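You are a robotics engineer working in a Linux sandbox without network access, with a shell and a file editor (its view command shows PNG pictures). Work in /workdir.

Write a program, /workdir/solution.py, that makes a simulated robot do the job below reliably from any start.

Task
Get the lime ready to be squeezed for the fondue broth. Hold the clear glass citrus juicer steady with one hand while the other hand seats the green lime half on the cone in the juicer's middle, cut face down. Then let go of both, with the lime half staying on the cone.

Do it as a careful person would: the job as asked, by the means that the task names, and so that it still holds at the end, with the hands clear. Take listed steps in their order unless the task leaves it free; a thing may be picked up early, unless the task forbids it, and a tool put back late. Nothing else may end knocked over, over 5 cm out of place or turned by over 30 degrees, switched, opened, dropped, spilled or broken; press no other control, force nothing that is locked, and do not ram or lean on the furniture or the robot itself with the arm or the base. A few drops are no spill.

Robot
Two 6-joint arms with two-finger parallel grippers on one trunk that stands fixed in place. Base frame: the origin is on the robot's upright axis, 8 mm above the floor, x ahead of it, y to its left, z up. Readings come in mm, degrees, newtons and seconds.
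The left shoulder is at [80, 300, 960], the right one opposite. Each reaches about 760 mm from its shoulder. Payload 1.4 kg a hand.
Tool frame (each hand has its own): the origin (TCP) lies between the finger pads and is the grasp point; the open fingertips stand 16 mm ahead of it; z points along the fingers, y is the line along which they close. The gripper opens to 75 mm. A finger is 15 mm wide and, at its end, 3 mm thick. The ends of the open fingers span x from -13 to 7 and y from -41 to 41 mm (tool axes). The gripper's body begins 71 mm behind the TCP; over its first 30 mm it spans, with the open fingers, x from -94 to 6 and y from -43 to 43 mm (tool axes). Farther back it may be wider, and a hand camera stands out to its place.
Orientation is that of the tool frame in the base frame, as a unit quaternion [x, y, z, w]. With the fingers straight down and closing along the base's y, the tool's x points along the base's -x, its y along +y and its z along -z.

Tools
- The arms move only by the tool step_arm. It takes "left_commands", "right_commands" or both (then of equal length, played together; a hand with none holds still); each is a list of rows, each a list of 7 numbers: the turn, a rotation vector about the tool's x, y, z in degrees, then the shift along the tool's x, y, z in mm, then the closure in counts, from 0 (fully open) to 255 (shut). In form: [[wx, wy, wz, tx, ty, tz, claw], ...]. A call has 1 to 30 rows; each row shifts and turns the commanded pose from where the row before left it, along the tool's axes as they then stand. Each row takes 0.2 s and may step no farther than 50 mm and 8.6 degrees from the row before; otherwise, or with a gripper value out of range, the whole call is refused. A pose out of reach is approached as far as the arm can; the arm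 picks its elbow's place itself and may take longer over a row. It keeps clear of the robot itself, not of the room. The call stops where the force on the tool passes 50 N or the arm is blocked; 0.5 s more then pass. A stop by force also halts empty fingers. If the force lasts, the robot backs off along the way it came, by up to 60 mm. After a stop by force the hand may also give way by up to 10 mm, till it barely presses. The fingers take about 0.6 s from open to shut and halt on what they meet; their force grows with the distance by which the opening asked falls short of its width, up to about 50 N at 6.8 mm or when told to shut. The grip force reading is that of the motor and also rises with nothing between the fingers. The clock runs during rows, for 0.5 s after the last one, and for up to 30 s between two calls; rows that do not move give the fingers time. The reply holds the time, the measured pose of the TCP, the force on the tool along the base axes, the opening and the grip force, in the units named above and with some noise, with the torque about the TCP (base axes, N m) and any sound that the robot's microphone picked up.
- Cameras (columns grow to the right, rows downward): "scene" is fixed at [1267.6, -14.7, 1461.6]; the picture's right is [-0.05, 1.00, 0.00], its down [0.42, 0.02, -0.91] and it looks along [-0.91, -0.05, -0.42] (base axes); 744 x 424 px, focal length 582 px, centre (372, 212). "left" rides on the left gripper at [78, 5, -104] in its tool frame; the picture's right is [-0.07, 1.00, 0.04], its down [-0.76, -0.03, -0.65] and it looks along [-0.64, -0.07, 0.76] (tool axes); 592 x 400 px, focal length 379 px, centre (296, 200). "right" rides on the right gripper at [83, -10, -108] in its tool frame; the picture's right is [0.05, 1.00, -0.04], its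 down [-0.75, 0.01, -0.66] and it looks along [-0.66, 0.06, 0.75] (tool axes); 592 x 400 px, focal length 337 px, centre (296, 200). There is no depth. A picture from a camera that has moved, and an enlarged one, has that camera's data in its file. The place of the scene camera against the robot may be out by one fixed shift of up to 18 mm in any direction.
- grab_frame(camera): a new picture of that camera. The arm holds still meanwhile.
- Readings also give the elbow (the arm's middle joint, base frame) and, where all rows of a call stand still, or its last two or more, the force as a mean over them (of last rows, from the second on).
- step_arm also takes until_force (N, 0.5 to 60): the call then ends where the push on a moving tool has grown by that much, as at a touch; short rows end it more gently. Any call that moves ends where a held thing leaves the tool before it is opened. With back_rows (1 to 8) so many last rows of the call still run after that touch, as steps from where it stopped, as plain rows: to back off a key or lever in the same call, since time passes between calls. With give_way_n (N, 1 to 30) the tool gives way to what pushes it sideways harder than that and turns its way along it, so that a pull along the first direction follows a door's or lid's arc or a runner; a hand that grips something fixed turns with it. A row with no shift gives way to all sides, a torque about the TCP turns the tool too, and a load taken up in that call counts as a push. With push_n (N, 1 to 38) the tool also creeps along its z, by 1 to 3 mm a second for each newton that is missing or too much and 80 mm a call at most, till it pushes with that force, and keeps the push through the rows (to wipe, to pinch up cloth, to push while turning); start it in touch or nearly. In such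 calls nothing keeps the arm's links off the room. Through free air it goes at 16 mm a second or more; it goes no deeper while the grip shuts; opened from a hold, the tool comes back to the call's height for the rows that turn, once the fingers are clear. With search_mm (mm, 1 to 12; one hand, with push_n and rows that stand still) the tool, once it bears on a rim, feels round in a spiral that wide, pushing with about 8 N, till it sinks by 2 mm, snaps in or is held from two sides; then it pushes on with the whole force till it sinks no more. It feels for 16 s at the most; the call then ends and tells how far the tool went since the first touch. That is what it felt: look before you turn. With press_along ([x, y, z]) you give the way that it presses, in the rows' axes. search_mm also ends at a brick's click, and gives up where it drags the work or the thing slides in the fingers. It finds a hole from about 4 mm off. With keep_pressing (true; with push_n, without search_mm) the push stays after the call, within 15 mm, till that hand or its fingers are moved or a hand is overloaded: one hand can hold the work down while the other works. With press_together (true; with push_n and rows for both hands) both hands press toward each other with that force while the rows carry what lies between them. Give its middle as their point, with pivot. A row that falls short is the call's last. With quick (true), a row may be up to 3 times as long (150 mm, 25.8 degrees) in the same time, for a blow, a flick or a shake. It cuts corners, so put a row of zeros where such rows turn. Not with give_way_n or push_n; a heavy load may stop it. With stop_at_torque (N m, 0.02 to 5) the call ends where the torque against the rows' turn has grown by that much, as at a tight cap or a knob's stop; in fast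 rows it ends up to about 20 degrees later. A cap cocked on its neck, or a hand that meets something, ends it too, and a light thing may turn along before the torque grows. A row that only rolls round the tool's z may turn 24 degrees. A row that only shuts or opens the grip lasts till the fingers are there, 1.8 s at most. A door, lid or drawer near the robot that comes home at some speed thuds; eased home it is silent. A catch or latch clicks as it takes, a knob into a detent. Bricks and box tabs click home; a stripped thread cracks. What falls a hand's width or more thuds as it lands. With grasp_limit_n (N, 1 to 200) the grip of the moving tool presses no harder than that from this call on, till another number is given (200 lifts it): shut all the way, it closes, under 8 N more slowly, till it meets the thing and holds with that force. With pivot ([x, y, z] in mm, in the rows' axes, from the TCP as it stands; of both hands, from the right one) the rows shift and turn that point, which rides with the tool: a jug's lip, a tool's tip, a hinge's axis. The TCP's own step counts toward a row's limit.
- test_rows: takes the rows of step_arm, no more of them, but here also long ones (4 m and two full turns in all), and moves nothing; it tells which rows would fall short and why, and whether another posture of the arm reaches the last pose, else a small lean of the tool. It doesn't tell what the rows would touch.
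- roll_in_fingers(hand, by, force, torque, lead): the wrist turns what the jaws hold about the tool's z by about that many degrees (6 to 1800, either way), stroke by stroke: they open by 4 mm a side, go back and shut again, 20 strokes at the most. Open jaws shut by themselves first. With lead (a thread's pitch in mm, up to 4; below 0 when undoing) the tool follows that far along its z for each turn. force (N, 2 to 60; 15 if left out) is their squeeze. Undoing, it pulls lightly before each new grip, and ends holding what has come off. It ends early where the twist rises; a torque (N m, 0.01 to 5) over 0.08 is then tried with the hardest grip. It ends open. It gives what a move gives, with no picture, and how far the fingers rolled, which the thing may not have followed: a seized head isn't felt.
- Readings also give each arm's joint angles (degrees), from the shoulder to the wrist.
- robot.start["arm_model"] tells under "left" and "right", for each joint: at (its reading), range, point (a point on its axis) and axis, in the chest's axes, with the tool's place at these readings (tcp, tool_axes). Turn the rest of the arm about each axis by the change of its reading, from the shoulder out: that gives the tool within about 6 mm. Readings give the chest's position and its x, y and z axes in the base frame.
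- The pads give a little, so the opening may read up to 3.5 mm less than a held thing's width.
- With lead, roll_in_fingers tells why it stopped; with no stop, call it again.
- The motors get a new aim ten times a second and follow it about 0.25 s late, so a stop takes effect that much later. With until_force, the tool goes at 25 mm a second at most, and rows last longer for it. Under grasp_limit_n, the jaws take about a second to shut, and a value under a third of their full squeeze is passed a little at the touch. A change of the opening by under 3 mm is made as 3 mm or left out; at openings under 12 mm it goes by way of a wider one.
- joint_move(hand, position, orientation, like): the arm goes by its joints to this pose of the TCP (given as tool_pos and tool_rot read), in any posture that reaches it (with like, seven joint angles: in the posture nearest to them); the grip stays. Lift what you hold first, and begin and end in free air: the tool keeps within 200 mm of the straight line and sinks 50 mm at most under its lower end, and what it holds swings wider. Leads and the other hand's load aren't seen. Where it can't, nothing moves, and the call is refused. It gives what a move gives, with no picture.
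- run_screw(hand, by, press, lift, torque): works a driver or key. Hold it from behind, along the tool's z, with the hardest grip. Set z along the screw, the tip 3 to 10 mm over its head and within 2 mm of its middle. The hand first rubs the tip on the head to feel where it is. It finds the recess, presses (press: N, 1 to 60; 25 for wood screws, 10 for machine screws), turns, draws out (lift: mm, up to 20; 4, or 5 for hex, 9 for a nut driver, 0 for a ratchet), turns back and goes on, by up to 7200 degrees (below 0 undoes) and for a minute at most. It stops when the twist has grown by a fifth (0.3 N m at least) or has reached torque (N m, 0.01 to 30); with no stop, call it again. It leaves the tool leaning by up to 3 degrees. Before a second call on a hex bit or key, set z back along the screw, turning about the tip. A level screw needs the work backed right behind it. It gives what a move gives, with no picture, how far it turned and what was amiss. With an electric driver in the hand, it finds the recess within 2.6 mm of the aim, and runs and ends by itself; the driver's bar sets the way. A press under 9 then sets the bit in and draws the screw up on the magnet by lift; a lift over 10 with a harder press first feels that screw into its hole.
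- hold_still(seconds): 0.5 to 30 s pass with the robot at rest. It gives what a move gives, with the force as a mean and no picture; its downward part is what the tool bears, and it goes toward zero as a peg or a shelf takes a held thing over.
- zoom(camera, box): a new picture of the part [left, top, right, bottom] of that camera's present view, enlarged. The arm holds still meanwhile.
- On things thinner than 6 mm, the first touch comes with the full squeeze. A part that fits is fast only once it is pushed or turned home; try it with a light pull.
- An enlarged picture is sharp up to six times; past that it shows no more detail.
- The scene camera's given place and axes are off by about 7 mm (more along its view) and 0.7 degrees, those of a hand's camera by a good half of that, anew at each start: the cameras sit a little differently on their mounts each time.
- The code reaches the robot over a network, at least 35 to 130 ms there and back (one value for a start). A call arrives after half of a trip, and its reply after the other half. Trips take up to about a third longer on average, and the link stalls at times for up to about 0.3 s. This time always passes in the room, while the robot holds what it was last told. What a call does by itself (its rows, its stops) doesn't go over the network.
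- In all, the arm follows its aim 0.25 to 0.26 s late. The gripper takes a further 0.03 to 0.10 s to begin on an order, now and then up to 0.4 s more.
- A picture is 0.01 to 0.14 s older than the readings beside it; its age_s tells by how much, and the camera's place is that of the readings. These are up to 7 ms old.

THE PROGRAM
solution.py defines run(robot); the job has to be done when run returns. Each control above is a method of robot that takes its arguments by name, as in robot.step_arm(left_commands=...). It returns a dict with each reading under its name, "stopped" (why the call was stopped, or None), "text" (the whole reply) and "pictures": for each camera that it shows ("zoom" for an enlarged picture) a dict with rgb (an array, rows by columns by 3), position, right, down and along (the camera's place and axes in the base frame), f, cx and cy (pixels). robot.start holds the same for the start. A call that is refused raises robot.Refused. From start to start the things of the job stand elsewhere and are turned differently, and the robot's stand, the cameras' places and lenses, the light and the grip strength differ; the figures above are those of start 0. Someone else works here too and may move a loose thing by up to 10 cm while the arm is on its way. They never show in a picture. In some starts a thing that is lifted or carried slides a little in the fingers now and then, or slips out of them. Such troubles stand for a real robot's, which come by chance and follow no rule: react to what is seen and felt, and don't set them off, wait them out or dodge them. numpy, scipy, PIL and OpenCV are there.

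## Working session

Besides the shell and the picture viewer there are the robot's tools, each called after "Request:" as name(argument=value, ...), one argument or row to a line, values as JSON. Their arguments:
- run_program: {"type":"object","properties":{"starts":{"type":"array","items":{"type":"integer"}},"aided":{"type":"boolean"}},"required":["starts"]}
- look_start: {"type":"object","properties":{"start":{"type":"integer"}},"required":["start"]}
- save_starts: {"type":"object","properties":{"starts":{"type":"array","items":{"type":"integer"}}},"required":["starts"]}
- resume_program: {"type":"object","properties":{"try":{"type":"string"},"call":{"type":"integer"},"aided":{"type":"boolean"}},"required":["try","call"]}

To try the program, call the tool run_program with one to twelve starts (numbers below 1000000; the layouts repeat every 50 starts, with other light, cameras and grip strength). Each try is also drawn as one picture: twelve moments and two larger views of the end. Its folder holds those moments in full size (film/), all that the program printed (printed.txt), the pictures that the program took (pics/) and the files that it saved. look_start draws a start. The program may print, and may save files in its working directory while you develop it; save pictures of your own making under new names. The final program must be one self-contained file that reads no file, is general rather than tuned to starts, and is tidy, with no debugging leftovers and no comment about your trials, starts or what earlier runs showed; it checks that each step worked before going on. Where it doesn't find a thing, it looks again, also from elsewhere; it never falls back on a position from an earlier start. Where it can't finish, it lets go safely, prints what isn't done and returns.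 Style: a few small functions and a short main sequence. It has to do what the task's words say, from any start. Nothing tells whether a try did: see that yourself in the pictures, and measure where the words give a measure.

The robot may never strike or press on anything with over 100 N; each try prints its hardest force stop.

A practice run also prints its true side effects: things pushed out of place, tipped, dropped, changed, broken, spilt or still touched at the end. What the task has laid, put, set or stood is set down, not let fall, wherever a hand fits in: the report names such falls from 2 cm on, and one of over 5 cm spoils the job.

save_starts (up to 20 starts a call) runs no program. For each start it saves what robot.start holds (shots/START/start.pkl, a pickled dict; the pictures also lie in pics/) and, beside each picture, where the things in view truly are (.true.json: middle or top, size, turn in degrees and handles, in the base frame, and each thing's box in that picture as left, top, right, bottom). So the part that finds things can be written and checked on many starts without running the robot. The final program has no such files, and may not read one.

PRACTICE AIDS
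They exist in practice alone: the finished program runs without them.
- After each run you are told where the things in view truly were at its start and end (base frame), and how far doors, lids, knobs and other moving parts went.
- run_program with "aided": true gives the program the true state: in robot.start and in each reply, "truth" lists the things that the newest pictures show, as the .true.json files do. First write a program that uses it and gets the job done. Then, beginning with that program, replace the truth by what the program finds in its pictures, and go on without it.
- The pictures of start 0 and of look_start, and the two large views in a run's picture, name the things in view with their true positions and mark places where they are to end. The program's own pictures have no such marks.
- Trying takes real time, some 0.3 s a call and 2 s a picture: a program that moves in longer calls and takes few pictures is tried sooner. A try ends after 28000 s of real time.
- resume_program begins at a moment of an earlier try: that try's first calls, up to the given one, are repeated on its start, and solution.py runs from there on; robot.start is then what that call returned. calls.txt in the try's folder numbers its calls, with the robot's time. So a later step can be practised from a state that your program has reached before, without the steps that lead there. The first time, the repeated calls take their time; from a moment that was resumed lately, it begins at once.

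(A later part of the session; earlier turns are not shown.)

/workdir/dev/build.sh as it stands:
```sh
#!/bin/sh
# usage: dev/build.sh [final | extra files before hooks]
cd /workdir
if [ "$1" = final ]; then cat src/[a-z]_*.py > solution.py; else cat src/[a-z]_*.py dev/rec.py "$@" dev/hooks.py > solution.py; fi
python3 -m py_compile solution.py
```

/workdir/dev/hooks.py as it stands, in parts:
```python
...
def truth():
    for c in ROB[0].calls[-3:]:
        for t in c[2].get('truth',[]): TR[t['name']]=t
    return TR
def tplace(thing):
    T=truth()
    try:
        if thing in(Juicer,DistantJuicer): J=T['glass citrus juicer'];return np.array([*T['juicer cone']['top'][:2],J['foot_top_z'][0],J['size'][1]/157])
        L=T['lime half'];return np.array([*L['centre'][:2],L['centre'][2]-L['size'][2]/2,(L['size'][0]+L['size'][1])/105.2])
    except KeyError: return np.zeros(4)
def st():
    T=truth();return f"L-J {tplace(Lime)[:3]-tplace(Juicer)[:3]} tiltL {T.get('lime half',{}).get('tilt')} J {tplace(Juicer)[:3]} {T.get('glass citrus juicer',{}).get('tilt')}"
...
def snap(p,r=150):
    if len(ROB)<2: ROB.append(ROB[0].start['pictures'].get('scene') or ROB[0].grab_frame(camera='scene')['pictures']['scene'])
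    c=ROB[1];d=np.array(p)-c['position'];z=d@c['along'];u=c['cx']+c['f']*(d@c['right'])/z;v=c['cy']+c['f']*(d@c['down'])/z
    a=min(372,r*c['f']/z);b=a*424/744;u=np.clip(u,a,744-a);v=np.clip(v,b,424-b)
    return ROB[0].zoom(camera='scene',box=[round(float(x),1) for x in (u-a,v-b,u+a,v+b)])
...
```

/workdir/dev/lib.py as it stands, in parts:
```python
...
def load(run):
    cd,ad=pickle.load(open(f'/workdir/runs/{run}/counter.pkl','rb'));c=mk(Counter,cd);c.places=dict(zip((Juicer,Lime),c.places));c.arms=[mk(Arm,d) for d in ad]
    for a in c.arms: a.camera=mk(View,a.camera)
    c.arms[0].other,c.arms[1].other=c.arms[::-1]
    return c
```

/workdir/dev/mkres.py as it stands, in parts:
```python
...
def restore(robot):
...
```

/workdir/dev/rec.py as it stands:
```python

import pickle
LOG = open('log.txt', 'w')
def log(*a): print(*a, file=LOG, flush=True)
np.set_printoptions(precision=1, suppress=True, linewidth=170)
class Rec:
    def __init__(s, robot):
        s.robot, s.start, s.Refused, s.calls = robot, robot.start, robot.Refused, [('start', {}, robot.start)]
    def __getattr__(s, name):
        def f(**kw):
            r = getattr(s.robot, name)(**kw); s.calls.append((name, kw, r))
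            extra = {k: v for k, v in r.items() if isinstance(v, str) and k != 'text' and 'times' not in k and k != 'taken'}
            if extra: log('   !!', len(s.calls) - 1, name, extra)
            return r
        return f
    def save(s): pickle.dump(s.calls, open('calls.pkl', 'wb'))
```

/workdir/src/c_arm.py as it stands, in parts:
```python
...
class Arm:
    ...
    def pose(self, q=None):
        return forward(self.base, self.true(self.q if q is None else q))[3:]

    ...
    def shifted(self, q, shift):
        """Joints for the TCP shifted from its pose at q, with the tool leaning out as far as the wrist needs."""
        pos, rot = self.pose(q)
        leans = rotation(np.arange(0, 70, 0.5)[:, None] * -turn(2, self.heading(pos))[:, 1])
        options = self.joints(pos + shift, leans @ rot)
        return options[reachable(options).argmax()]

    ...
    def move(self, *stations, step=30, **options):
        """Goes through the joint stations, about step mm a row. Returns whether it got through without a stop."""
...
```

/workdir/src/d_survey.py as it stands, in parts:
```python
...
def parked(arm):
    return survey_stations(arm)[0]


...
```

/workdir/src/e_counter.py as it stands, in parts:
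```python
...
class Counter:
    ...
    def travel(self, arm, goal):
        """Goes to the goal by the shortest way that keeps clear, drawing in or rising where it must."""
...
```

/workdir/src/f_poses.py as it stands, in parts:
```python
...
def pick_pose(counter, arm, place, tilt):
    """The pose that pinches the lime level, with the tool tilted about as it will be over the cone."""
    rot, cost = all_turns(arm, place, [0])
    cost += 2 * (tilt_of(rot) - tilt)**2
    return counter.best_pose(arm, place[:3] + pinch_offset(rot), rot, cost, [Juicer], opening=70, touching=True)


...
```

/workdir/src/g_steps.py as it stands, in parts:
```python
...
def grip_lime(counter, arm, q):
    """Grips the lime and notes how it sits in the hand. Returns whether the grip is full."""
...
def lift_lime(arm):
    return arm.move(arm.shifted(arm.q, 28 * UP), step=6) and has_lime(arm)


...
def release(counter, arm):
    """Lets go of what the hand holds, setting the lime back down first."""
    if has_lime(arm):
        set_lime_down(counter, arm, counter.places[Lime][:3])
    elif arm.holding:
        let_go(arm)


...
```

Request:
run_program(
  starts=[9,22,18,20,21,24,28,29,30,31,32],
  aided=true,
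)

```text
start 9: the program ran to its end; ended at 601 s after 363 calls; force stops 0; side effects: lime half tipped; lime half broken; juicer was pushed out of place; lime half was dropped, not set down; picture: runs/030_start9/film.png
truly, at the start (base frame, mm): glass citrus juicer middle [665.0, 102.0, 1000.0], turned -96.0 degrees; lime half middle [594.0, -95.0, 990.0], turned 113.0 degrees; juicer cone top [655.0, 104.0, 1003.0], turned 43.0 degrees; wooden spoon middle [656.0, -349.0, 981.0], turned -30.0 degrees; store cupboard door middle [545.0, -436.0, 555.0], turned to 0.0 degrees (shut 0.0, open 108.0); top utensil unit drawer middle [773.0, 136.0, 843.0], slid to 0.0 (shut 0.0, open 508.0); chilli sauce bottle middle [778.0, 336.0, 1078.0], turned -157.0 degrees; fondue pot middle [697.0, -599.0, 1028.0], turned -72.0 degrees
truly, at the end (base frame, mm): glass citrus juicer middle [594.0, 93.0, 1000.0], turned -79.0 degrees; lime half middle [658.0, -36.0, 990.0], turned -147.0 degrees; juicer cone top [584.0, 91.0, 1003.0], turned 60.0 degrees; wooden spoon middle [656.0, -349.0, 981.0], turned -30.0 degrees; lid middle [778.0, 336.0, 1177.0], turned -157.0 degrees; chilli sauce bottle middle [778.0, 336.0, 1078.0], turned -157.0 degrees
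truly, parts that move: store cupboard door turns from 0 (shut) to 108 (open) degrees: 0 at the start, 0 to 0 on the way, 0 at the end; top utensil unit drawer slides from 0 (shut) to 508 (open) mm: 0 at the start, 0 to 0 on the way, 0 at the end; spring onion leaf turns from -70 (shut) to 70 (open) degrees: 0 at the start, 0 to 0 on the way, 0 at the end; spring onion leaf turns from -70 (shut) to 70 (open) degrees: 0 at the start, 0 to 0 on the way, 0 at the end; spring onion leaf turns from -70 (shut) to 70 (open) degrees: -0 at the start, -0 to -0 on the way, -0 at the end; spring onion leaf turns from -70 (shut) to 70 (open) degrees: -0 at the start, -0 to -0 on the way, -0 at the end; spring onion leaf turns from -70 (shut) to 70 (open) degrees: -0 at the start, -0 to -0 on the way, -0 at the end; spring onion leaf turns from -70 (shut) to 70 (open) degrees: 0 at the start, 0 to 0 on the way, 0 at the end
Not done: the lime half isn't seated on the cone: the lime half can't be made out from close by

start 22: the program ran to its end; ended at 310 s after 191 calls; force stops 0; side effects: spilled 7 ml or g; juicer was pushed out of place; something was spilt; picture: runs/030_start22/film.png
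truly, at the start (base frame, mm): glass citrus juicer middle [595.0, 226.0, 995.0], turned -61.0 degrees; lime half middle [679.0, 10.0, 985.0], turned 48.0 degrees; juicer cone top [586.0, 222.0, 998.0], turned 78.0 degrees; wooden spoon middle [608.0, -395.0, 976.0], turned -9.0 degrees; funnel middle [627.0, 508.0, 1038.0], turned 34.0 degrees; store cupboard door middle [469.0, -470.0, 548.0], turned to 0.0 degrees (shut 0.0, open 108.0)
truly, at the end (base frame, mm): glass citrus juicer middle [581.0, 235.0, 995.0], turned -22.0 degrees; lime half middle [576.0, 227.0, 1015.0], turned 47.0 degrees; juicer cone top [577.0, 226.0, 998.0], turned 117.0 degrees; wooden spoon middle [608.0, -395.0, 976.0], turned -9.0 degrees; funnel middle [627.0, 508.0, 1038.0], turned 34.0 degrees
truly, parts that move: store cupboard door turns from 0 (shut) to 108 (open) degrees: 0 at the start, 0 to 0 on the way, 0 at the end; spring onion leaf turns from -70 (shut) to 70 (open) degrees: 0 at the start, 0 to 0 on the way, 0 at the end; spring onion leaf turns from -70 (shut) to 70 (open) degrees: 0 at the start, 0 to 0 on the way, 0 at the end; spring onion leaf turns from -70 (shut) to 70 (open) degrees: -0.1 at the start, -0.1 to -0.1 on the way, -0.1 at the end; top utensil unit drawer slides from 0 (shut) to 510 (open) mm: 0 at the start, 0 to 0 on the way, 0 at the end; spring onion leaf turns from -70 (shut) to 70 (open) degrees: -0.1 at the start, -0.1 to -0.1 on the way, -0.1 at the end; spring onion leaf turns from -70 (shut) to 70 (open) degrees: 0 at the start, 0 to 0 on the way, 0 at the end; spring onion leaf turns from -70 (shut) to 70 (open) degrees: -0.1 at the start, -0.1 to -0.1 on the way, -0.1 at the end
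The lime half sits on the cone.

start 18: the program ran to its end; ended at 197 s after 142 calls; force stops 0; side effects: none; picture: runs/030_start18/film.png
truly, at the start (base frame, mm): glass citrus juicer middle [409.0, 10.0, 877.0], turned -79.0 degrees; lime half middle [438.0, -251.0, 868.0], turned 119.0 degrees; juicer cone top [400.0, 8.0, 880.0], turned 60.0 degrees; four zone key middle [403.0, 344.0, 858.0], slid to -0.0 (shut 0.0, open 1.0); three zone key middle [406.0, 387.0, 858.0], slid to -0.0 (shut 0.0, open 1.0); wooden spoon middle [427.0, -445.0, 861.0], turned -10.0 degrees; lemongrass stalk middle [581.0, -327.0, 857.0], turned -4.0 degrees; lemongrass stalk middle [622.0, -275.0, 857.0], turned -22.0 degrees; small garnish bowl middle [612.0, -402.0, 871.0], turned -94.0 degrees; fondue pot middle [430.0, -662.0, 903.0], turned -74.0 degrees; spring onion middle [644.0, 21.0, 882.0], turned -83.0 degrees
truly, at the end (base frame, mm): glass citrus juicer middle [403.0, 4.0, 877.0], turned -78.0 degrees; lime half middle [394.0, 2.0, 895.0], turned 171.0 degrees; juicer cone top [394.0, 2.0, 880.0], turned 61.0 degrees; four zone key middle [403.0, 344.0, 858.0], slid to -0.0 (shut 0.0, open 1.0); three zone key middle [406.0, 387.0, 858.0], slid to -0.0 (shut 0.0, open 1.0); wooden spoon middle [427.0, -445.0, 861.0], turned -10.0 degrees; lemongrass stalk middle [581.0, -327.0, 857.0], turned -4.0 degrees
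truly, parts that move: four zone key slides from 0 (shut) to 1 (open) mm: -0 at the start, -0 to -0 on the way, -0 at the end; three zone key slides from 0 (shut) to 1 (open) mm: -0 at the start, -0 to -0 on the way, -0 at the end; two zone key slides from 0 (shut) to 1 (open) mm: -0 at the start, -0 to -0 on the way, -0 at the end; one zone key slides from 0 (shut) to 1 (open) mm: -0 at the start, -0 to -0 on the way, -0 at the end; top utensil unit drawer slides from 0 (shut) to 455 (open) mm: 0 at the start, 0 to 0 on the way, 0 at the end; spring onion leaf turns from -70 (shut) to 70 (open) degrees: -0 at the start, -0 to -0 on the way, -0 at the end; spring onion leaf turns from -70 (shut) to 70 (open) degrees: -0 at the start, -0 to -0 on the way, -0 at the end; spring onion leaf turns from -70 (shut) to 70 (open) degrees: -0.1 at the start, -0.1 to -0.1 on the way, -0.1 at the end
The lime half sits on the cone.

start 20: the program ran to its end; ended at 213 s after 145 calls; force stops 0; side effects: none; picture: runs/030_start20/film.png
truly, at the start (base frame, mm): glass citrus juicer middle [450.0, 183.0, 959.0], turned -151.0 degrees; lime half middle [418.0, -121.0, 949.0], turned -35.0 degrees; juicer cone top [445.0, 192.0, 962.0], turned -12.0 degrees; four zone key middle [346.0, 479.0, 938.0], slid to -0.0 (shut 0.0, open 2.0); three zone key middle [341.0, 526.0, 938.0], slid to -0.0 (shut 0.0, open 2.0); two zone key middle [336.0, 573.0, 938.0], slid to -0.0 (shut 0.0, open 2.0); one zone key middle [331.0, 619.0, 938.0], slid to -0.0 (shut 0.0, open 2.0); lid middle [604.0, 148.0, 1031.0], turned 148.0 degrees; coriander jar middle [604.0, 148.0, 985.0], turned 148.0 degrees; wooden spoon middle [530.0, -359.0, 941.0], turned 0.0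 degrees; fondue pot middle [577.0, -589.0, 987.0], turned -64.0 degrees; top utensil unit drawer middle [551.0, 129.0, 807.0], slid to 0.0 (shut 0.0, open 494.0); spring onion middle [692.0, 234.0, 964.0], turned -87.0 degrees; lid middle [546.0, -235.0, 1031.0], turned 146.0 degrees; turmeric jar middle [546.0, -235.0, 985.0], turned 146.0 degrees
truly, at the end (base frame, mm): glass citrus juicer middle [451.0, 183.0, 959.0], turned -150.0 degrees; lime half middle [447.0, 192.0, 978.0], turned 3.0 degrees; juicer cone top [446.0, 191.0, 962.0], turned -11.0 degrees; lid middle [546.0, -235.0, 1031.0], turned 146.0 degrees; four zone key middle [346.0, 479.0, 938.0], slid to -0.0 (shut 0.0, open 2.0); turmeric jar middle [546.0, -235.0, 985.0], turned 146.0 degrees; lid middle [604.0, 148.0, 1031.0], turned 148.0 degrees; three zone key middle [341.0, 526.0, 938.0], slid to -0.0 (shut 0.0, open 2.0); wooden spoon middle [530.0, -359.0, 941.0], turned 0.0 degrees; two zone key middle [336.0, 573.0, 938.0], slid to -0.0 (shut 0.0, open 2.0); coriander jar middle [604.0, 148.0, 985.0], turned 148.0 degrees; one zone key middle [331.0, 619.0, 938.0], slid to -0.0 (shut 0.0, open 2.0); spring onion middle [692.0, 234.0, 964.0], turned -87.0 degrees; fondue pot middle [577.0, -589.0, 987.0], turned -64.0 degrees
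truly, parts that move: four zone key slides from 0 (shut) to 2 (open) mm: -0 at the start, -0 to -0 on the way, -0 at the end; three zone key slides from 0 (shut) to 2 (open) mm: -0 at the start, -0 to -0 on the way, -0 at the end; two zone key slides from 0 (shut) to 2 (open) mm: -0 at the start, -0 to -0 on the way, -0 at the end; one zone key slides from 0 (shut) to 2 (open) mm: -0 at the start, -0 to -0 on the way, -0 at the end; top utensil unit drawer slides from 0 (shut) to 494 (open) mm: 0 at the start, 0 to 0 on the way, 0 at the end; spring onion leaf turns from -70 (shut) to 70 (open) degrees: 0 at the start, 0 to 0 on the way, 0 at the end; spring onion leaf turns from -70 (shut) to 70 (open) degrees: 0 at the start, 0 to 0 on the way, 0 at the end; spring onion leaf turns from -70 (shut) to 70 (open) degrees: -0 at the start, -0 to -0 on the way, -0 at the end
The lime half sits on the cone.

start 21: the program ran to its end; ended at 209 s after 145 calls; force stops 0; side effects: none; picture: runs/030_start21/film.png
truly, at the start (base frame, mm): glass citrus juicer middle [583.0, 41.0, 973.0], turned 20.0 degrees; lime half middle [507.0, -179.0, 963.0], turned 32.0 degrees; juicer cone top [586.0, 32.0, 976.0], turned 159.0 degrees; funnel middle [629.0, -378.0, 1017.0], turned -129.0 degrees; wooden spoon middle [651.0, -520.0, 955.0], turned 0.0 degrees
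truly, at the end (base frame, mm): glass citrus juicer middle [590.0, 49.0, 973.0], turned 18.0 degrees; lime half middle [593.0, 41.0, 992.0], turned 64.0 degrees; juicer cone top [593.0, 40.0, 976.0], turned 157.0 degrees; funnel middle [629.0, -378.0, 1017.0], turned -129.0 degrees
truly, parts that move: three zone key slides from 0 (shut) to 2 (open) mm: -0 at the start, -0 to -0 on the way, -0 at the end; four zone key slides from 0 (shut) to 2 (open) mm: -0 at the start, -0 to -0 on the way, -0 at the end; two zone key slides from 0 (shut) to 2 (open) mm: -0 at the start, -0 to -0 on the way, -0 at the end; one zone key slides from 0 (shut) to 2 (open) mm: -0 at the start, -0 to -0 on the way, -0 at the end; plus key slides from 0 (shut) to 2 (open) mm: -0 at the start, -0 to -0 on the way, -0 at the end; top utensil unit drawer slides from 0 (shut) to 494 (open) mm: 0 at the start, 0 to 0 on the way, 0 at the end; spring onion leaf turns from -70 (shut) to 70 (open) degrees: 0 at the start, 0 to 0 on the way, 0 at the end; spring onion leaf turns from -70 (shut) to 70 (open) degrees: 0 at the start, 0 to 0 on the way, 0 at the end
The lime half sits on the cone.

start 24: the program ran to its end; ended at 301 s after 192 calls; force stops 0; side effects: none; picture: runs/030_start24/film.png
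truly, at the start (base frame, mm): glass citrus juicer middle [522.0, 107.0, 996.0], turned 148.0 degrees; lime half middle [503.0, -121.0, 986.0], turned 135.0 degrees; juicer cone top [527.0, 116.0, 999.0], turned -73.0 degrees; funnel middle [502.0, 346.0, 1034.0], turned 121.0 degrees; wooden spoon middle [480.0, -337.0, 977.0], turned 45.0 degrees; fondue pot middle [552.0, -542.0, 1025.0], turned -68.0 degrees; top utensil unit drawer middle [578.0, 195.0, 839.0], slid to 0.0 (shut 0.0, open 508.0); spring onion middle [711.0, 274.0, 1001.0], turned -87.0 degrees; turmeric jar middle [584.0, -22.0, 1022.0], turned 86.0 degrees; lid middle [584.0, -22.0, 1070.0], turned 86.0 degrees
truly, at the end (base frame, mm): glass citrus juicer middle [522.0, 104.0, 996.0], turned 151.0 degrees; lime half middle [527.0, 114.0, 1015.0], turned 160.0 degrees; juicer cone top [527.0, 112.0, 999.0], turned -70.0 degrees; funnel middle [502.0, 346.0, 1034.0], turned 121.0 degrees; wooden spoon middle [480.0, -337.0, 977.0], turned 45.0 degrees; fondue pot middle [552.0, -542.0, 1025.0], turned -68.0 degrees; lid middle [584.0, -22.0, 1070.0], turned 86.0 degrees; spring onion middle [711.0, 274.0, 1001.0], turned -87.0 degrees; lemongrass stalk middle [634.0, -101.0, 974.0], turned -1.0 degrees; turmeric jar middle [584.0, -22.0, 1022.0], turned 86.0 degrees
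truly, parts that move: top utensil unit drawer slides from 0 (shut) to 508 (open) mm: 0 at the start, 0 to 0 on the way, 0 at the end; spring onion leaf turns from -70 (shut) to 70 (open) degrees: 0 at the start, 0 to 0 on the way, 0 at the end; spring onion leaf turns from -70 (shut) to 70 (open) degrees: 0 at the start, 0 to 0 on the way, 0 at the end; spring onion leaf turns from -70 (shut) to 70 (open) degrees: -0.1 at the start, -0.1 to -0.1 on the way, -0.1 at the end; spring onion leaf turns from -70 (shut) to 70 (open) degrees: -0.1 at the start, -0.1 to -0.1 on the way, -0.1 at the end; spring onion leaf turns from -70 (shut) to 70 (open) degrees: -0.1 at the start, -0.1 to -0.1 on the way, -0.1 at the end; spring onion leaf turns from -70 (shut) to 70 (open) degrees: 0 at the start, 0 to 0 on the way, 0 at the end; spring onion leaf turns from -70 (shut) to 70 (open) degrees: 0 at the start, -0.1 to 0 on the way, 0 at the end
The lime half sits on the cone.

start 28: the program ran to its end; ended at 210 s after 143 calls; force stops 0; side effects: none; picture: runs/030_start28/film.png
truly, at the start (base frame, mm): glass citrus juicer middle [496.0, -3.0, 894.0], turned -169.0 degrees; lime half middle [670.0, -179.0, 885.0], turned -175.0 degrees; juicer cone top [494.0, 6.0, 897.0], turned -30.0 degrees; four zone key middle [521.0, 278.0, 874.0], slid to -0.0 (shut 0.0, open 1.0); three zone key middle [523.0, 321.0, 874.0], slid to -0.0 (shut 0.0, open 1.0); two zone key middle [524.0, 365.0, 874.0], slid to -0.0 (shut 0.0, open 1.0); one zone key middle [525.0, 408.0, 874.0], slid to -0.0 (shut 0.0, open 1.0); plus key middle [528.0, 474.0, 874.0], slid to -0.0 (shut 0.0, open 1.0); minus key middle [529.0, 517.0, 874.0], slid to -0.0 (shut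 0.0, open 1.0); wooden spoon middle [579.0, -512.0, 877.0], turned -8.0 degrees; lemongrass stalk middle [684.0, -375.0, 875.0], turned -1.0 degrees; lemongrass stalk middle [714.0, -317.0, 875.0], turned 5.0 degrees; top utensil unit drawer middle [663.0, -70.0, 753.0], slid to 0.0 (shut 0.0, open 457.0); small garnish bowl middle [763.0, -460.0, 887.0], turned -92.0 degrees; top pan unit pan drawer middle [681.0, 557.0, 751.0], slid to 0.0 (shut 0.0, open 457.0); second utensil unit drawer middle [663.0, -70.0, 615.0], slid to 0.0 (shut 0.0, open 457.0)
truly, at the end (base frame, mm): glass citrus juicer middle [497.0, -3.0, 894.0], turned -169.0 degrees; lime half middle [495.0, 7.0, 912.0], turned -126.0 degrees; juicer cone top [495.0, 7.0, 897.0], turned -30.0 degrees; three zone key middle [523.0, 321.0, 874.0], slid to -0.0 (shut 0.0, open 1.0); two zone key middle [524.0, 365.0, 874.0], slid to -0.0 (shut 0.0, open 1.0); four zone key middle [521.0, 278.0, 874.0], slid to -0.0 (shut 0.0, open 1.0); one zone key middle [525.0, 408.0, 874.0], slid to -0.0 (shut 0.0, open 1.0); plus key middle [528.0, 474.0, 874.0], slid to -0.0 (shut 0.0, open 1.0); minus key middle [529.0, 517.0, 874.0], slid to -0.0 (shut 0.0, open 1.0)
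truly, parts that move: four zone key slides from 0 (shut) to 1 (open) mm: -0 at the start, -0 to -0 on the way, -0 at the end; three zone key slides from 0 (shut) to 1 (open) mm: -0 at the start, -0 to -0 on the way, -0 at the end; two zone key slides from 0 (shut) to 1 (open) mm: -0 at the start, -0 to -0 on the way, -0 at the end; one zone key slides from 0 (shut) to 1 (open) mm: -0 at the start, -0 to -0 on the way, -0 at the end; plus key slides from 0 (shut) to 1 (open) mm: -0 at the start, -0 to -0 on the way, -0 at the end; minus key slides from 0 (shut) to 1 (open) mm: -0 at the start, -0 to -0 on the way, -0 at the end; top utensil unit drawer slides from 0 (shut) to 457 (open) mm: 0 at the start, 0 to 0 on the way, 0 at the end; top pan unit pan drawer slides from 0 (shut) to 457 (open) mm: 0 at the start, 0 to 0 on the way, 0 at the end
The lime half sits on the cone.

start 29: the program ran to its end; ended at 204 s after 142 calls; force stops 0; side effects: none; picture: runs/030_start29/film.png
truly, at the start (base frame, mm): glass citrus juicer middle [503.0, 50.0, 975.0], turned -148.0 degrees; lime half middle [518.0, -252.0, 965.0], turned 31.0 degrees; juicer cone top [498.0, 59.0, 978.0], turned -9.0 degrees; wooden spoon middle [538.0, -457.0, 957.0], turned -39.0 degrees; lemongrass stalk middle [689.0, -227.0, 954.0], turned -16.0 degrees; store cupboard door middle [426.0, -538.0, 540.0], turned to 0.0 degrees (shut 0.0, open 108.0); top utensil unit drawer middle [636.0, 26.0, 821.0], slid to 0.0 (shut 0.0, open 497.0); lemongrass stalk middle [737.0, -302.0, 954.0], turned 7.0 degrees; fondue pot middle [579.0, -694.0, 1003.0], turned -70.0 degrees
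truly, at the end (base frame, mm): glass citrus juicer middle [512.0, 58.0, 975.0], turned -146.0 degrees; lime half middle [506.0, 66.0, 994.0], turned 93.0 degrees; juicer cone top [507.0, 67.0, 978.0], turned -7.0 degrees; wooden spoon middle [538.0, -457.0, 957.0], turned -39.0 degrees; lid middle [666.0, -71.0, 1146.0], turned -87.0 degrees; lemongrass stalk middle [689.0, -227.0, 954.0], turned -16.0 degrees; chilli sauce bottle middle [666.0, -71.0, 1050.0], turned -87.0 degrees; lemongrass stalk middle [737.0, -302.0, 954.0], turned 7.0 degrees
truly, parts that move: store cupboard door turns from 0 (shut) to 108 (open) degrees: 0 at the start, 0 to 0 on the way, 0 at the end; top utensil unit drawer slides from 0 (shut) to 497 (open) mm: 0 at the start, 0 to 0 on the way, 0 at the end; four zone key slides from 0 (shut) to 2 (open) mm: -0 at the start, -0 to -0 on the way, -0 at the end; three zone key slides from 0 (shut) to 2 (open) mm: -0 at the start, -0 to -0 on the way, -0 at the end; two zone key slides from 0 (shut) to 2 (open) mm: -0 at the start, -0 to -0 on the way, -0 at the end; one zone key slides from 0 (shut) to 2 (open) mm: -0 at the start, -0 to -0 on the way, -0 at the end; spring onion leaf turns from -70 (shut) to 70 (open) degrees: 0 at the start, 0 to 0 on the way, 0 at the end; spring onion leaf turns from -70 (shut) to 70 (open) degrees: 0 at the start, 0 to 0 on the way, 0 at the end
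The lime half sits on the cone.

start 30: the program ran to its end; ended at 218 s after 146 calls; force stops 0; side effects: none; picture: runs/030_start30/film.png
truly, at the start (base frame, mm): glass citrus juicer middle [472.0, 142.0, 889.0], turned 89.0 degrees; lime half middle [527.0, -138.0, 880.0], turned 129.0 degrees; juicer cone top [481.0, 142.0, 891.0], turned -132.0 degrees; four zone key middle [398.0, 375.0, 869.0], slid to -0.0 (shut 0.0, open 1.0); wooden spoon middle [468.0, -416.0, 872.0], turned -7.0 degrees; three zone key middle [399.0, 419.0, 869.0], slid to -0.0 (shut 0.0, open 1.0); two zone key middle [400.0, 462.0, 869.0], slid to -0.0 (shut 0.0, open 1.0); lemongrass stalk middle [635.0, -294.0, 869.0], turned -7.0 degrees; lemongrass stalk middle [643.0, -259.0, 869.0], turned -7.0 degrees; small garnish bowl middle [652.0, -361.0, 882.0], turned -91.0 degrees; lid middle [553.0, 363.0, 960.0], turned 106.0 degrees; fondue pot middle [484.0, -633.0, 915.0], turned -71.0 degrees; top utensil unit drawer middle [545.0, 29.0, 748.0], slid to 0.0 (shut 0.0, open 458.0); kitchen scale middle [707.0, -540.0, 873.0], turned -91.0 degrees; spring onion middle [661.0, 73.0, 894.0], turned -88.0 degrees; spring onion leaf middle [726.0, -45.0, 890.0], turned to 0.0 degrees (shut -70.0, open 70.0)
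truly, at the end (base frame, mm): glass citrus juicer middle [475.0, 141.0, 889.0], turned 93.0 degrees; lime half middle [484.0, 142.0, 906.0], turned -174.0 degrees; juicer cone top [484.0, 141.0, 891.0], turned -128.0 degrees; lid middle [553.0, 363.0, 960.0], turned 106.0 degrees; four zone key middle [398.0, 375.0, 869.0], slid to -0.0 (shut 0.0, open 1.0); three zone key middle [399.0, 419.0, 869.0], slid to -0.0 (shut 0.0, open 1.0); wooden spoon middle [468.0, -416.0, 872.0], turned -7.0 degrees
truly, parts that move: four zone key slides from 0 (shut) to 1 (open) mm: -0 at the start, -0 to -0 on the way, -0 at the end; three zone key slides from 0 (shut) to 1 (open) mm: -0 at the start, -0 to -0 on the way, -0 at the end; two zone key slides from 0 (shut) to 1 (open) mm: -0 at the start, -0 to -0 on the way, -0 at the end; top utensil unit drawer slides from 0 (shut) to 458 (open) mm: 0 at the start, 0 to 0 on the way, 0 at the end; spring onion leaf turns from -70 (shut) to 70 (open) degrees: 0 at the start, 0 to 0 on the way, 0 at the end; spring onion leaf turns from -70 (shut) to 70 (open) degrees: 0 at the start, 0 to 0 on the way, 0 at the end; spring onion leaf turns from -70 (shut) to 70 (open) degrees: 0 at the start, 0 to 0 on the way, 0 at the end; spring onion leaf turns from -70 (shut) to 70 (open) degrees: -0.1 at the start, -0.1 to -0.1 on the way, -0.1 at the end
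The lime half sits on the cone.

start 31: the program ran to its end; ended at 209 s after 141 calls; force stops 0; side effects: lime half tipped; picture: runs/030_start31/film.png
truly, at the start (base frame, mm): glass citrus juicer middle [454.0, 77.0, 861.0], turned -27.0 degrees; lime half middle [538.0, -105.0, 853.0], turned 76.0 degrees; juicer cone top [450.0, 69.0, 864.0], turned 112.0 degrees; four zone key middle [414.0, 324.0, 842.0], slid to -0.0 (shut 0.0, open 1.0); three zone key middle [414.0, 367.0, 842.0], slid to -0.0 (shut 0.0, open 1.0); two zone key middle [414.0, 409.0, 842.0], slid to -0.0 (shut 0.0, open 1.0); wooden spoon middle [493.0, -443.0, 845.0], turned -6.0 degrees; lemongrass stalk middle [623.0, -236.0, 842.0], turned -4.0 degrees; lemongrass stalk middle [650.0, -319.0, 842.0], turned 19.0 degrees; small garnish bowl middle [671.0, -388.0, 855.0], turned -90.0 degrees; saucepan middle [678.0, 368.0, 892.0], turned 151.0 degrees; spring onion middle [680.0, 69.0, 866.0], turned -97.0 degrees; fondue pot middle [512.0, -655.0, 886.0], turned -70.0 degrees; spring onion middle [715.0, 46.0, 866.0], turned -98.0 degrees; spring onion leaf middle [723.0, -55.0, 862.0], turned to 0.0 degrees (shut -70.0, open 70.0); spring onion leaf middle [747.0, -71.0, 866.0], turned to -0.1 degrees (shut -70.0, open 70.0)
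truly, at the end (base frame, mm): glass citrus juicer middle [458.0, 74.0, 861.0], turned -24.0 degrees; lime half middle [416.0, 53.0, 872.0], turned 131.0 degrees; juicer cone top [455.0, 65.0, 864.0], turned 115.0 degrees; four zone key middle [414.0, 324.0, 842.0], slid to -0.0 (shut 0.0, open 1.0); three zone key middle [414.0, 367.0, 842.0], slid to -0.0 (shut 0.0, open 1.0); wooden spoon middle [493.0, -443.0, 845.0], turned -6.0 degrees
truly, parts that move: four zone key slides from 0 (shut) to 1 (open) mm: -0 at the start, -0 to -0 on the way, -0 at the end; three zone key slides from 0 (shut) to 1 (open) mm: -0 at the start, -0 to -0 on the way, -0 at the end; two zone key slides from 0 (shut) to 1 (open) mm: -0 at the start, -0 to -0 on the way, -0 at the end; spring onion leaf turns from -70 (shut) to 70 (open) degrees: 0 at the start, 0 to 0 on the way, 0 at the end; spring onion leaf turns from -70 (shut) to 70 (open) degrees: -0.1 at the start, -0.1 to -0.1 on the way, -0.1 at the end; spring onion leaf turns from -70 (shut) to 70 (open) degrees: 0 at the start, 0 to 0 on the way, 0 at the end; spring onion leaf turns from -70 (shut) to 70 (open) degrees: -0.1 at the start, -0.1 to -0.1 on the way, -0.1 at the end; top utensil unit drawer slides from 0 (shut) to 445 (open) mm: 0 at the start, 0 to 0 on the way, 0 at the end
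Not done: the lime half isn't seated on the cone: it lies beside the cone, in the juicer's dish

start 32: the program ran to its end; ended at 201 s after 143 calls; force stops 0; side effects: none; picture: runs/030_start32/film.png
truly, at the start (base frame, mm): glass citrus juicer middle [551.0, 32.0, 968.0], turned 179.0 degrees; lime half middle [555.0, -188.0, 958.0], turned -86.0 degrees; juicer cone top [551.0, 42.0, 970.0], turned -42.0 degrees; pepper mill middle [560.0, -358.0, 1044.0], turned -76.0 degrees; soy sauce bottle middle [584.0, 265.0, 1038.0], turned -68.0 degrees; wooden spoon middle [561.0, -461.0, 949.0], turned 19.0 degrees; lid middle [584.0, 265.0, 1129.0], turned -68.0 degrees; store cupboard door middle [435.0, -485.0, 529.0], turned to 0.0 degrees (shut 0.0, open 108.0); top utensil unit drawer middle [667.0, 74.0, 813.0], slid to 0.0 (shut 0.0, open 501.0); lemongrass stalk middle [742.0, -250.0, 946.0], turned -10.0 degrees; lemongrass stalk middle [736.0, -193.0, 946.0], turned -3.0 degrees
truly, at the end (base frame, mm): glass citrus juicer middle [553.0, 32.0, 968.0], turned -179.0 degrees; lime half middle [552.0, 42.0, 987.0], turned -32.0 degrees; juicer cone top [553.0, 42.0, 970.0], turned -40.0 degrees; lid middle [584.0, 265.0, 1129.0], turned -68.0 degrees; pepper mill middle [560.0, -358.0, 1044.0], turned -76.0 degrees; soy sauce bottle middle [584.0, 265.0, 1038.0], turned -68.0 degrees; wooden spoon middle [561.0, -461.0, 949.0], turned 19.0 degrees
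truly, parts that move: store cupboard door turns from 0 (shut) to 108 (open) degrees: 0 at the start, 0 to 0 on the way, 0 at the end; top utensil unit drawer slides from 0 (shut) to 501 (open) mm: 0 at the start, 0 to 0 on the way, 0 at the end; four zone key slides from 0 (shut) to 2 (open) mm: -0 at the start, -0 to -0 on the way, -0 at the end; three zone key slides from 0 (shut) to 2 (open) mm: -0 at the start, -0 to -0 on the way, -0 at the end; spring onion leaf turns from -70 (shut) to 70 (open) degrees: 0 at the start, 0 to 0 on the way, 0 at the end; spring onion leaf turns from -70 (shut) to 70 (open) degrees: 0 at the start, 0 to 0 on the way, 0 at the end; spring onion leaf turns from -70 (shut) to 70 (open) degrees: -0 at the start, -0 to -0 on the way, -0 at the end; spring onion leaf turns from -70 (shut) to 70 (open) degrees: 0 at the start, 0 to 0 on the way, 0 at the end
The lime half sits on the cone.
```

```bash
cd /workdir && cp -r src old/src_030; python3 dev/sum.py 030 | cut -c1-900
```

```text
== 030_start18 
  SHUT@97 r c0.00 t42 s0 w42.5 tcp-L -1,-1,13 at 37,-257,1; D1(.34) 25,-3,1; 
  SHUT@111 l c0.28 t40 s-22 w4.8 Jt0; D1(.21) 27,-3,1; over 1,-1,58 t1; over 2,0,43 t1; OPEN@121 r c0.13 t44 s0 0,0,29 Jt0; OPEN@124 w4.8 F6.7 Jt0
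== 030_start20 
  SHUT@95 r c0.01 t46 s0 w47.0 tcp-L 3,1,13 at -26,-315,0; D1(.31) -17,18,2; 
  SHUT@109 l c0.14 t52 s-19 w4.0 Jt0; D1(.32) -17,18,2; settle@119 4,0,3; over 5,2,60 t3; over 3,2,42 t1; OPEN@124 r c0.06 t48 s0 0,1,30 Jt0; OPEN@127 w4.2 F7.4 Jt0; L2(.62) 7,0,2
== 030_start21 
  SHUT@97 r c0.01 t46 s0 w46.8 tcp-L 3,0,12 at -80,-207,0; D1(.36) -1,46,0; 
  SHUT@110 l c0.14 t52 s-19 w5.3 Jt0; D1(.20) -1,51,0; over -2,0,56 t6; over -2,0,44 t5; OPEN@124 r c0.19 t52 s0 0,1,30 Jt0; OPEN@127 w5.3 F6.7 Jt0
== 030_start22 plan right cost 0.46 [679.2 11.5] by [-70 30]; 
  SLIDE@90 right tilt 62 slope 62 q4 2 q5 85 by [-70 30] err [ 17.6 -11.7 3.2]; J2(.45) 8,3,-1; L2(.60) 8,1,1; 
  SHUT@118 l c0.04 t48 s0 w46.7 tcp-L 4,-6,23 at 43,-185,0; D1(.35) -20,8,-1; 
  SHUT@139 r c1.31 t64 s27 w5.7 Jt0; D1(.12) -20,17,-1; over -1,15,63 t1; over 0,11,49 t1; OPEN@152 l c0.11 t50 s0 -1,0,32 Jt0; OPEN@155 w5.7 F5.5 Jt0; J2@164 None
== 030_start24 F6@76 None; L1@91 None; J2(.38) 14,0,1; L2@103 None; 
  SHUT@141 r c0.44 t48 s0 w49.0 tcp-L 0,0,13 at -2,-147,0; D1(.42) 5,2,4; 
  SHUT@157 l c0.22 t52 s-19 w5.6 Jt0; D1(.37) 5,2,4; settle@167 -1,0,4; over -5,-3,64 t4; over -3,-1,45 t2; OPEN@171 r c0.07 t50 s0 0,0,31 Jt0; OPEN@174 w5.6 F4.6 Jt0
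== 030_start28 
  SHUT@97 r c0.00 t42 s0 w42.5 tcp-L -1,-1,12 at 176,-185,0; D1(.27) 14,-2,-2; 
  SHUT@112 l c0.21 t54 s-20 w3.7 Jt0; D1(.24) 13,-2,-2; over -3,3,54 t1; over -2,3,40 t1; OPEN@122 r c0.07 t44 s0 0,1,30 Jt0; OPEN@125 w3.7 F6.6 Jt0
== 030_start29 
  SHUT@95 r c0.00 t42 s0 w47.3 tcp-L -1,-2,11 at 20,-309,0; D1(.36) 3,-5,2; 
  SHUT@110 l c0.15 t52 s-19 w5.4 Jt0; D1(.26) 8,2,2; over 3,12,54 t1; over 4,10,44 t6; OPEN@121 r c0.20 t46 s0 4,8,36 Jt0; OPEN@124 w5.4 F7.5 Jt0
== 030_start30 handle -140; 
  SHUT@96 r c0.00 t40 s0 w42.6 tcp-L -4,0,12 at 46,-281,0; D1(.50) 34,12,3; 
  SHUT@110 l c0.29 t54 s-20 w4.8 Jt0; D1(.31) 35,12,3; settle@120 0,0,5; over -1,-1,60 t2; over -1,-2,42 t1; OPEN@125 r c0.09 t42 s0 0,1,28 Jt0; OPEN@128 w4.8 F7.1 Jt0; J2(.47) 6,8,-5
== 030_start31 handle 80; 
  SHUT@97 r c0.01 t40 s0 w41.3 tcp-L 4,1,14 at 87,-172,0; D1(.31) -4,-7,3; 
  SHUT@111 l c0.40 t54 s-20 w5.4 Jt0; D1(.18) -2,-5,3; over -6,-2,59 t2; !! 118 step_arm {'stopped': 'stopped in row 4 (right hand): the held t; settle@118 1,0,6; over -39,-13,19 t103; OPEN@120 w0.0 F31.2 Jt0; OPEN@123 w5.4 F7.4 Jt0; L2(.42) 7,6,10
== 030_start32 
  SHUT@97 r c0.00 t42 s0 w48.1 tcp-L -1,-2,12 at 5,-230,0; D1(.43) 20,26,1; 
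  SHUT@112 l c0.67 t56 s-21 w5.5 Jt0; D1(.31) 19,26,1; over 1,1,56 t5; over 0,1,42 t4; OPEN@122 r c0.17 t46 s0 -1,0,31 Jt0; OPEN@125 w5.5 F6.6 Jt0; L2(.52) 7,-2,-4
== 030_start9 
  SHUT@98 l c0.46 t54 s0 w47.3 tcp-L 3,4,11 at -63,-201,0; D1(.41) 4,-15,-3; !! 102 step_arm {'stopped': 'stopped in row 15 (left hand): the held t; OPEN@103 w15.6 F0.0 Jt0; L2@117 None; L2(.44) 4,-2,8; L2(.47) 4,-4,8; L1(.39) 16,2,4; 
  SHUT@156 l c0.58 t60 s0 w46.7 tcp-L 1,-1,10 at -53,-132,1; D1(.41) 4,-18,-6; 
  SHUT@180 r c2.20 t60 s21 w6.1 Jt0; D1(.23) 5,-18,-6; settle@189 5,-1,6; over 16,3,53 t140; OPEN@190 w6.1 F7.0 Jt0; OPEN@207 l c1.71 t58 s-8 -10,-140,2 Jt0; J2(.37) 3,7,-4; L2(.41) 5,-3,8; L2(.53) 9,-1,2; L1(.43) 15,1,5; 
  SHUT@241 r c0.16 t54 s0 w46.7 tcp-L 9,-3,11 at -10,-139,1; D1(.37) 4,-7,0; 
  SHUT@260 l c0.09 t50 s-19 w4.9 Jt1; D1(.24) 5,-2,1; over -19,16,49 t124; settle@276 1,-2,8; over -19,15,48 t124; OPEN@278 w5.1 F6.3 Jt0; OPEN@296 r c0.21 t52 s0 19,-119,1 Jt0; !! 305 step_arm {'stopped': 'stopped in row 9 (right hand): the held t; L2@310 None; L4@322 None; L1(.50) 2,-40,-10; L2@329 None; L4@341 None; L1(.49) 2,-39,-9; L2@348 None; L4@360 None; L1(.50) 2,-40,-10
```

```bash
cd /workdir && cat > dev/a2.py <<'EOF'
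"""grip width history: a2.py RUN hand from to"""
import pickle,sys,numpy as np
np.set_printoptions(precision=0,suppress=True)
C=pickle.load(open(f'runs/{sys.argv[1]}/calls.pkl','rb'));h=sys.argv[2]
for n in range(int(sys.argv[3]),int(sys.argv[4])+1):
    name,kw,r=C[n]
    if name=='step_arm' and (h+'_commands' in kw or n%4==0): print(n,r['t'],len(kw.get(h+'_commands',[])),np.array(r[h+'_tool_pos']),r[h+'_grip_width'],r[h+'_grip_force'],r['stopped'] or '',r.get('sound',''))
EOF
python3 dev/a2.py 030_start31 right 97 120; python3 dev/a2.py 030_start9 left 98 104; python3 dev/a2.py 029_start6 left 119 141;  python3 dev/a2.py 018_start7 right 93 110; python3 - <<'EOF'
import pickle
C=pickle.load(open('/workdir/runs/030_start31/calls.pkl','rb'));print(C[118][2]['text'][:1200])
C=pickle.load(open('/workdir/runs/030_start9/calls.pkl','rb'));print(C[102][2]['text'][:1200])
EOF
```

```text
97 123.2 10 [538. -98. 863.] 41.3 16.6  
100 129.9 0 [538. -98. 863.] 41.3 16.4  
104 136.4 0 [538. -98. 863.] 41.3 16.4  
108 146.0 0 [538. -98. 863.] 41.3 17.1  
114 158.4 7 [534. -99. 879.] 41.3 16.1  
115 163.5 22 [443.  72. 940.] 40.6 18.1  
116 165.3 6 [446.  74. 928.] 40.6 18.0  
117 166.5 3 [447.  75. 925.] 40.6 17.4  
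118 168.2 4 [448.  75. 917.] 22.1 0.0 stopped in row 4 (right hand): the held thing left the tool; the commanded pose is now the measured one 
119 170.0 6 [449.  77. 906.] 0.0 31.2  
98 128.4 10 [ 589. -100. 1002.] 47.3 16.1  
101 131.4 7 [ 591.  -99. 1022.] 47.1 19.4  
102 136.2 30 [ 642.   58. 1086.] 15.6 0.0 stopped in row 15 (left hand): the held thing left the tool; the commanded pose is now the measured one 
104 138.0 4 [ 642.   57. 1087.] 39.5 0.0  
119 173.4 10 [543. -86. 964.] 46.2 16.3  
121 175.4 7 [541. -84. 984.] 46.2 16.8  
122 182.1 30 [ 585.  302. 1022.] 46.2 16.5  
123 184.6 10 [ 538.  401. 1024.] 44.9 15.6  
124 190.7 0 [ 538.  401. 1024.] 44.9 16.3  
128 195.8 0 [ 538.  401. 1024.] 44.9 16.0  
132 206.1 0 [ 538.  401. 1024.] 44.7 16.7  
136 211.1 0 [ 538.  401. 1024.] 44.7 16.2  
140 226.0 22 [ 538.  275. 1026.] 14.3 0.0 stopped in row 22 (left hand): the held thing left the tool; the commanded pose is now the measured one 
93 102.2 10 [ 604. -140.  857.] 42.3 15.6  
96 109.6 0 [ 604. -140.  857.] 42.3 15.6  
104 122.8 0 [ 604. -140.  857.] 42.3 16.0  
108 132.3 7 [ 601. -140.  871.] 41.6 17.2  
109 135.2 22 [585. -84. 894.] 19.2 0.1 stopped in row 6 (right hand): the held thing left the tool; the commanded pose is now the measured one 
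t: 168.2
left_tool_pos: [507.7, 83.6, 865.8]
left_tool_rot: [0.468, 0.761, -0.392, 0.223]
left_ft_force: [-0.7, 0.1, -1.2]
left_mean force: [-3.06, 0.62, 0.52]
left_ft_torque: [0.02, 0.03, 0.01]
left_grip_width: 5.4
left_grip_force: 7.7
left_joint angles: [12.7, 49.8, 0.0, 68.4, 47.5, 37.8, -43.4]
left_elbow: [275.9, 251.1, 1130.0]
right_tool_pos: [447.5, 74.6, 917.1]
right_tool_rot: [-0.213, 0.895, 0.134, 0.368]
right_ft_force: [3.6, 5.1, 0.8]
right_mean force: [0.56, 0.8, 1.73]
right_ft_torque: [-0.06, 0.04, -0.07]
right_grip_width: 22.1
right_grip_force: 0.0
right_joint angles: [45.5, 30.8, 0.0, 89.2, 14.5, 98.8, 15.1]
right_elbow: [169.0, -189.0, 1186.9]
right joints allow a turn about the tool's z of: [100.0, -130.0]
chest position: [-0.1, 0.1, 959.8]
chest axes: [[1.0, 0.0, 0.0], [0.0, 1.0, 0.0], [0.0, 0.0, 1.0]]
stopped in row 4 (right hand): the held thing left the tool; the commanded pose is now the measured one
t: 136.2
left_tool_pos: [641.8, 58.4, 1085.5]
left_tool_rot: [0.219, 0.834, -0.118, 0.492]
left_ft_force: [-12.6, 3.4, -6.5]
left_ft_torque: [-0.03, -0.08, 0.07]
left_grip_width: 15.6
left_grip_force: 0.0
left_joint angles: [21.3, 45.9, 0.0, 35.2, 38.2, 84.0, -4.5]
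left_elbow: [255.1, 224.0, 1144.1]
right_tool_pos: [387.3, -252.8, 1301.4]
right_tool_rot: [0.761, -0.436, 0.193, -0.439]
right_ft_force: [0.0, -0.4, 0.6]
right_ft_torque: [0.03, -0.01, 0.03]
right_grip_width: 0.0
right_grip_force: 43.1
right_joint angles: [0.1, -3.3, 0.0, 47.5, 84.2, 60.1, -105.5]
right_elbow: [65.0, -299.9, 1224.0]
left joints allow a turn about the tool's z of: [110.0, -120.0]
chest position: [0.0, 0.0, 959.9]
chest axes: [[1.0, 0.0, 0.0], [0.0, 1.0, 0.0], [0.0, 0.0, 1.0]]
stopped in row 15 (left hand): the held thing left the tool; the commanded pose is now the measured one
```

```bash
cd /workdir && cat dev/mkres.py; cat dev/x7.py | head -40; python3 - <<'EOF'
import pickle,glob
for d in sorted(glob.glob('/workdir/runs/0[123]*')):
    if d[14:17] not in ('018','020','022','029','030'): continue
    C=pickle.load(open(d+'/calls.pkl','rb'));o=[]
    for h in('left','right'):
        w=[]
        for n,k,r in C:
            if h+'_commands' in k:
                x=r[h+'_grip_width']
                if k[h+'_commands'][-1][6]==255 and (x>35 or w and w[-1]!='|'): w.append(x if x>35 else 'LOST');w+=['|']*(x<=35)
                elif w and w[-1]!='|': w.append('|')
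        o+=[a for a,b in zip(w,[0]+w) if a!=b]
    print(d[14:],*o)
EOF
```

```text
"""mkres.py run call -> dev/res.py (restore(robot) gives the calibrated Counter), prints the call number for resume_program"""
import sys,base64,pickle,numpy as np
from scipy.spatial.transform import Rotation
run,n=sys.argv[1],int(sys.argv[2]);C=pickle.load(open(f'/workdir/runs/{run}/calls.pkl','rb'));aim={}
for h in('left','right'):
    p=np.array(C[0][2][h+'_tool_pos']);r=Rotation.from_quat(C[0][2][h+'_tool_rot'])
    for c in C[:n+1]:
        for w in c[1].get(h+'_commands',[]): p=p+r.apply(w[3:6]);r=r*Rotation.from_rotvec(w[:3],degrees=True);o=(255-w[6])/3.4
    aim[h]=(p.tolist(),r.as_matrix().tolist(),o)
open('/workdir/dev/res.py','w').write(f'''
def restore(robot):
    import base64
    cd,ad=pickle.loads(base64.b64decode({base64.b64encode(open(f'/workdir/runs/{run}/counter.pkl','rb').read())!r}))
    def mk(k,d): o=k.__new__(k);o.__dict__.update(d);return o
    c=mk(Counter,cd);c.robot=robot;c.places=dict(zip((Juicer,Lime),c.places));c.arms=[mk(Arm,d) for d in ad]
    for a in c.arms:
        a.robot=robot;a.camera=mk(View,a.camera);a.read(robot.start);p,r,a.opening={aim!r}[a.hand];a.aim=inverse(a.base,np.array(p),np.array(r))
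    c.arms[0].other,c.arms[1].other=c.arms[::-1]
    return c
''')
print(C[n][0],C[n][2]['t']);print(*[l[:80] for l in open(f'/workdir/runs/{run}/calls.txt') if f" {C[n][2]['t']}" in l[:40]])

def run(robot):
    c=restore(robot);snap([600,200,960]);s,a=c.arms;g=np.random.default_rng(1);J=lambda:(truth() and TR['glass citrus juicer'])
    def cl(o,force):
        rep=robot.step_arm(right_commands=[[0]*6+[round(255-3.4*x)] for x in o],grasp_limit_n=force);a.read(rep);a.opening=o[-1];return f" {a.width}/{rep['right_grip_force']:.1f}"
    global RIM_OPENING;RIM_OPENING=40
    for k in range(15):
        force=(1,1.6,2.5)[k%3]
        if k%3==0: err=g.uniform(-4,4,3)
        p=c.places[Juicer]=tplace(Juicer);c.z=p[2];y0=J()['yaw'];q,cost=rim_pose(c,a,s.q);q=a.shifted(q,err);a.opening=RIM_OPENING
        if cost>40: log('X unreachable');break
        c.travel(a,a.shifted(q,45*UP));a.settle(a.shifted(q,22*UP));a.settle(q);t0=a.pose()[0];snap(p[:3]+20*UP,100)
        m=cl([0]*10,force)
        snap(p[:3]+20*UP,100);dd=tplace(Juicer)-p;t=J()['tilt'];robot.hold_still(seconds=12);m+=cl([0],force);snap(p[:3]+20*UP,100)
        log('X',force,err,ang(a,q),m,'| d',dd[:3],'tilt',t,J()['tilt'],'yaw',J()['yaw']-y0,'tcp',a.pose()[0]-t0)
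        cl((a.width+np.arange(4,21,4)).tolist(),force);a.move(a.shifted(q,45*UP),step=8);robot.hold_still(seconds=8);snap(p[:3]+20*UP,100)
    c.travel(a,parked(a))
018_start0 48.3 48.2 48.1 |
018_start10 49.0 48.6 |
018_start3 45.2 | 42.9 |
018_start4 46.1 46.0 |
018_start5 41.1 41.0 40.2 |
018_start7 42.3 41.6 LOST |
020_start11 40.6 40.3 |
020_start12 43.1 42.8 42.5 |
020_start13 41.1 40.9 |
020_start15 43.1 42.2 |
020_start16 44.0 43.6 | 42.0 41.6 42.0 41.6 | 42.0 |
020_start17 41.1 |
020_start3 42.6 |
020_start7 42.7 42.3 40.6 |
022_start19
022_start22 36.5 LOST | 47.2 46.7 46.2 45.6 | 48.1 | 48.3 48.6 48.3 48.6 48.3 48.6 48.3 | 48.6 | 48.3 |
022_start23 46.0 45.9 | 48.4 48.3 | 48.0 47.9 | 48.4 48.3 48.2 48.1 | 49.0 48.8 48.7 | 48.3 48.1 |
022_start26 42.7 42.6 42.2 42.1 |
022_start27
022_start6 47.1 46.9 | 46.4 |
022_start8 48.3 |
022_start9 47.7 47.5 47.3 |
029_start14 46.4 46.2 |
029_start23 47.2 47.1 |
029_start27 46.1 |
029_start6 46.2 44.9 LOST |
029_start8 47.4 47.1 |
029_start9 47.5 47.1 46.9 46.7 |
030_start18 42.5 42.2 |
030_start20 47.0 46.8 |
030_start21 46.8 46.5 45.9 45.6 |
030_start22 46.7 46.4 46.7 46.4 |
030_start24 49.0 |
030_start28 42.5 |
030_start29 47.3 46.6 46.2 45.9 |
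030_start30 42.6 42.3 |
030_start31 41.3 40.6 LOST |
030_start32 48.1 49.7 47.4 |
030_start9 47.3 47.1 LOST | 46.7 46.0 | 46.7 46.5 46.2 |
```

```bash
cd /workdir && cat > dev/x8.py <<'EOF'

def run(robot):
    global LIME_FORCE
    LIME_FORCE=6
    c=restore(robot);snap([520,-50,860],300);a=c.arms[1]
    for k in range(5):
        p=c.places[Lime]=tplace(Lime);c.z=p[2];q,cost=pick_pose(c,a,p,0.72);ok=grip_lime(c,a,q);snap(p[:3]);ok=ok and lift_lime(a);q0=a.aim;m=[]
        for j in range(8):
            if not ok: break
            ok=a.move(a.shifted(q0,np.array([0,-120.*(j%2==0),0])),step=15);pos,rot=a.pose();L=truth()['lime half']
            m.append(f"{a.width} {((L['centre']-pos)@rot).round()} t{L['tilt']}")
        log('X',k,*m,sep=' | ')
        if not ok: robot.hold_still(seconds=2);snap(p[:3]);log('X lost',st())
        release(c,a)
        if truth()['lime half']['tilt']>20: break
    c.travel(a,parked(a))
EOF
grep -n "__init__" runs/030_start31/log.txt; python3 dev/mkres.py 030_start31 78; dev/build.sh dev/res.py dev/x8.py
```

```text
12:78 __init__ z 837.2180524149635 true 838.0 posts 302 tall 30Traceback (most recent call last):
  File "/workdir/dev/mkres.py", line 21, in <module>
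    print(C[n][0],C[n][2]['t']);print(*[l[:80] for l in open(f'/workdir/runs/{run}/calls.txt') if f" {C[n][2]['t']}" in l[:40]])
                  ~~~~~~~^^^^^
KeyError: 't'
```

```bash
cd /workdir && python3 dev/mkres.py 030_start31 77; python3 dev/mkres.py 030_start31 77 >/dev/null; dev/build.sh dev/res.py dev/x8.py
```

```text
step_arm 69.3
77 69.3 s step_arm
 78 69.3 s grab_frame
```

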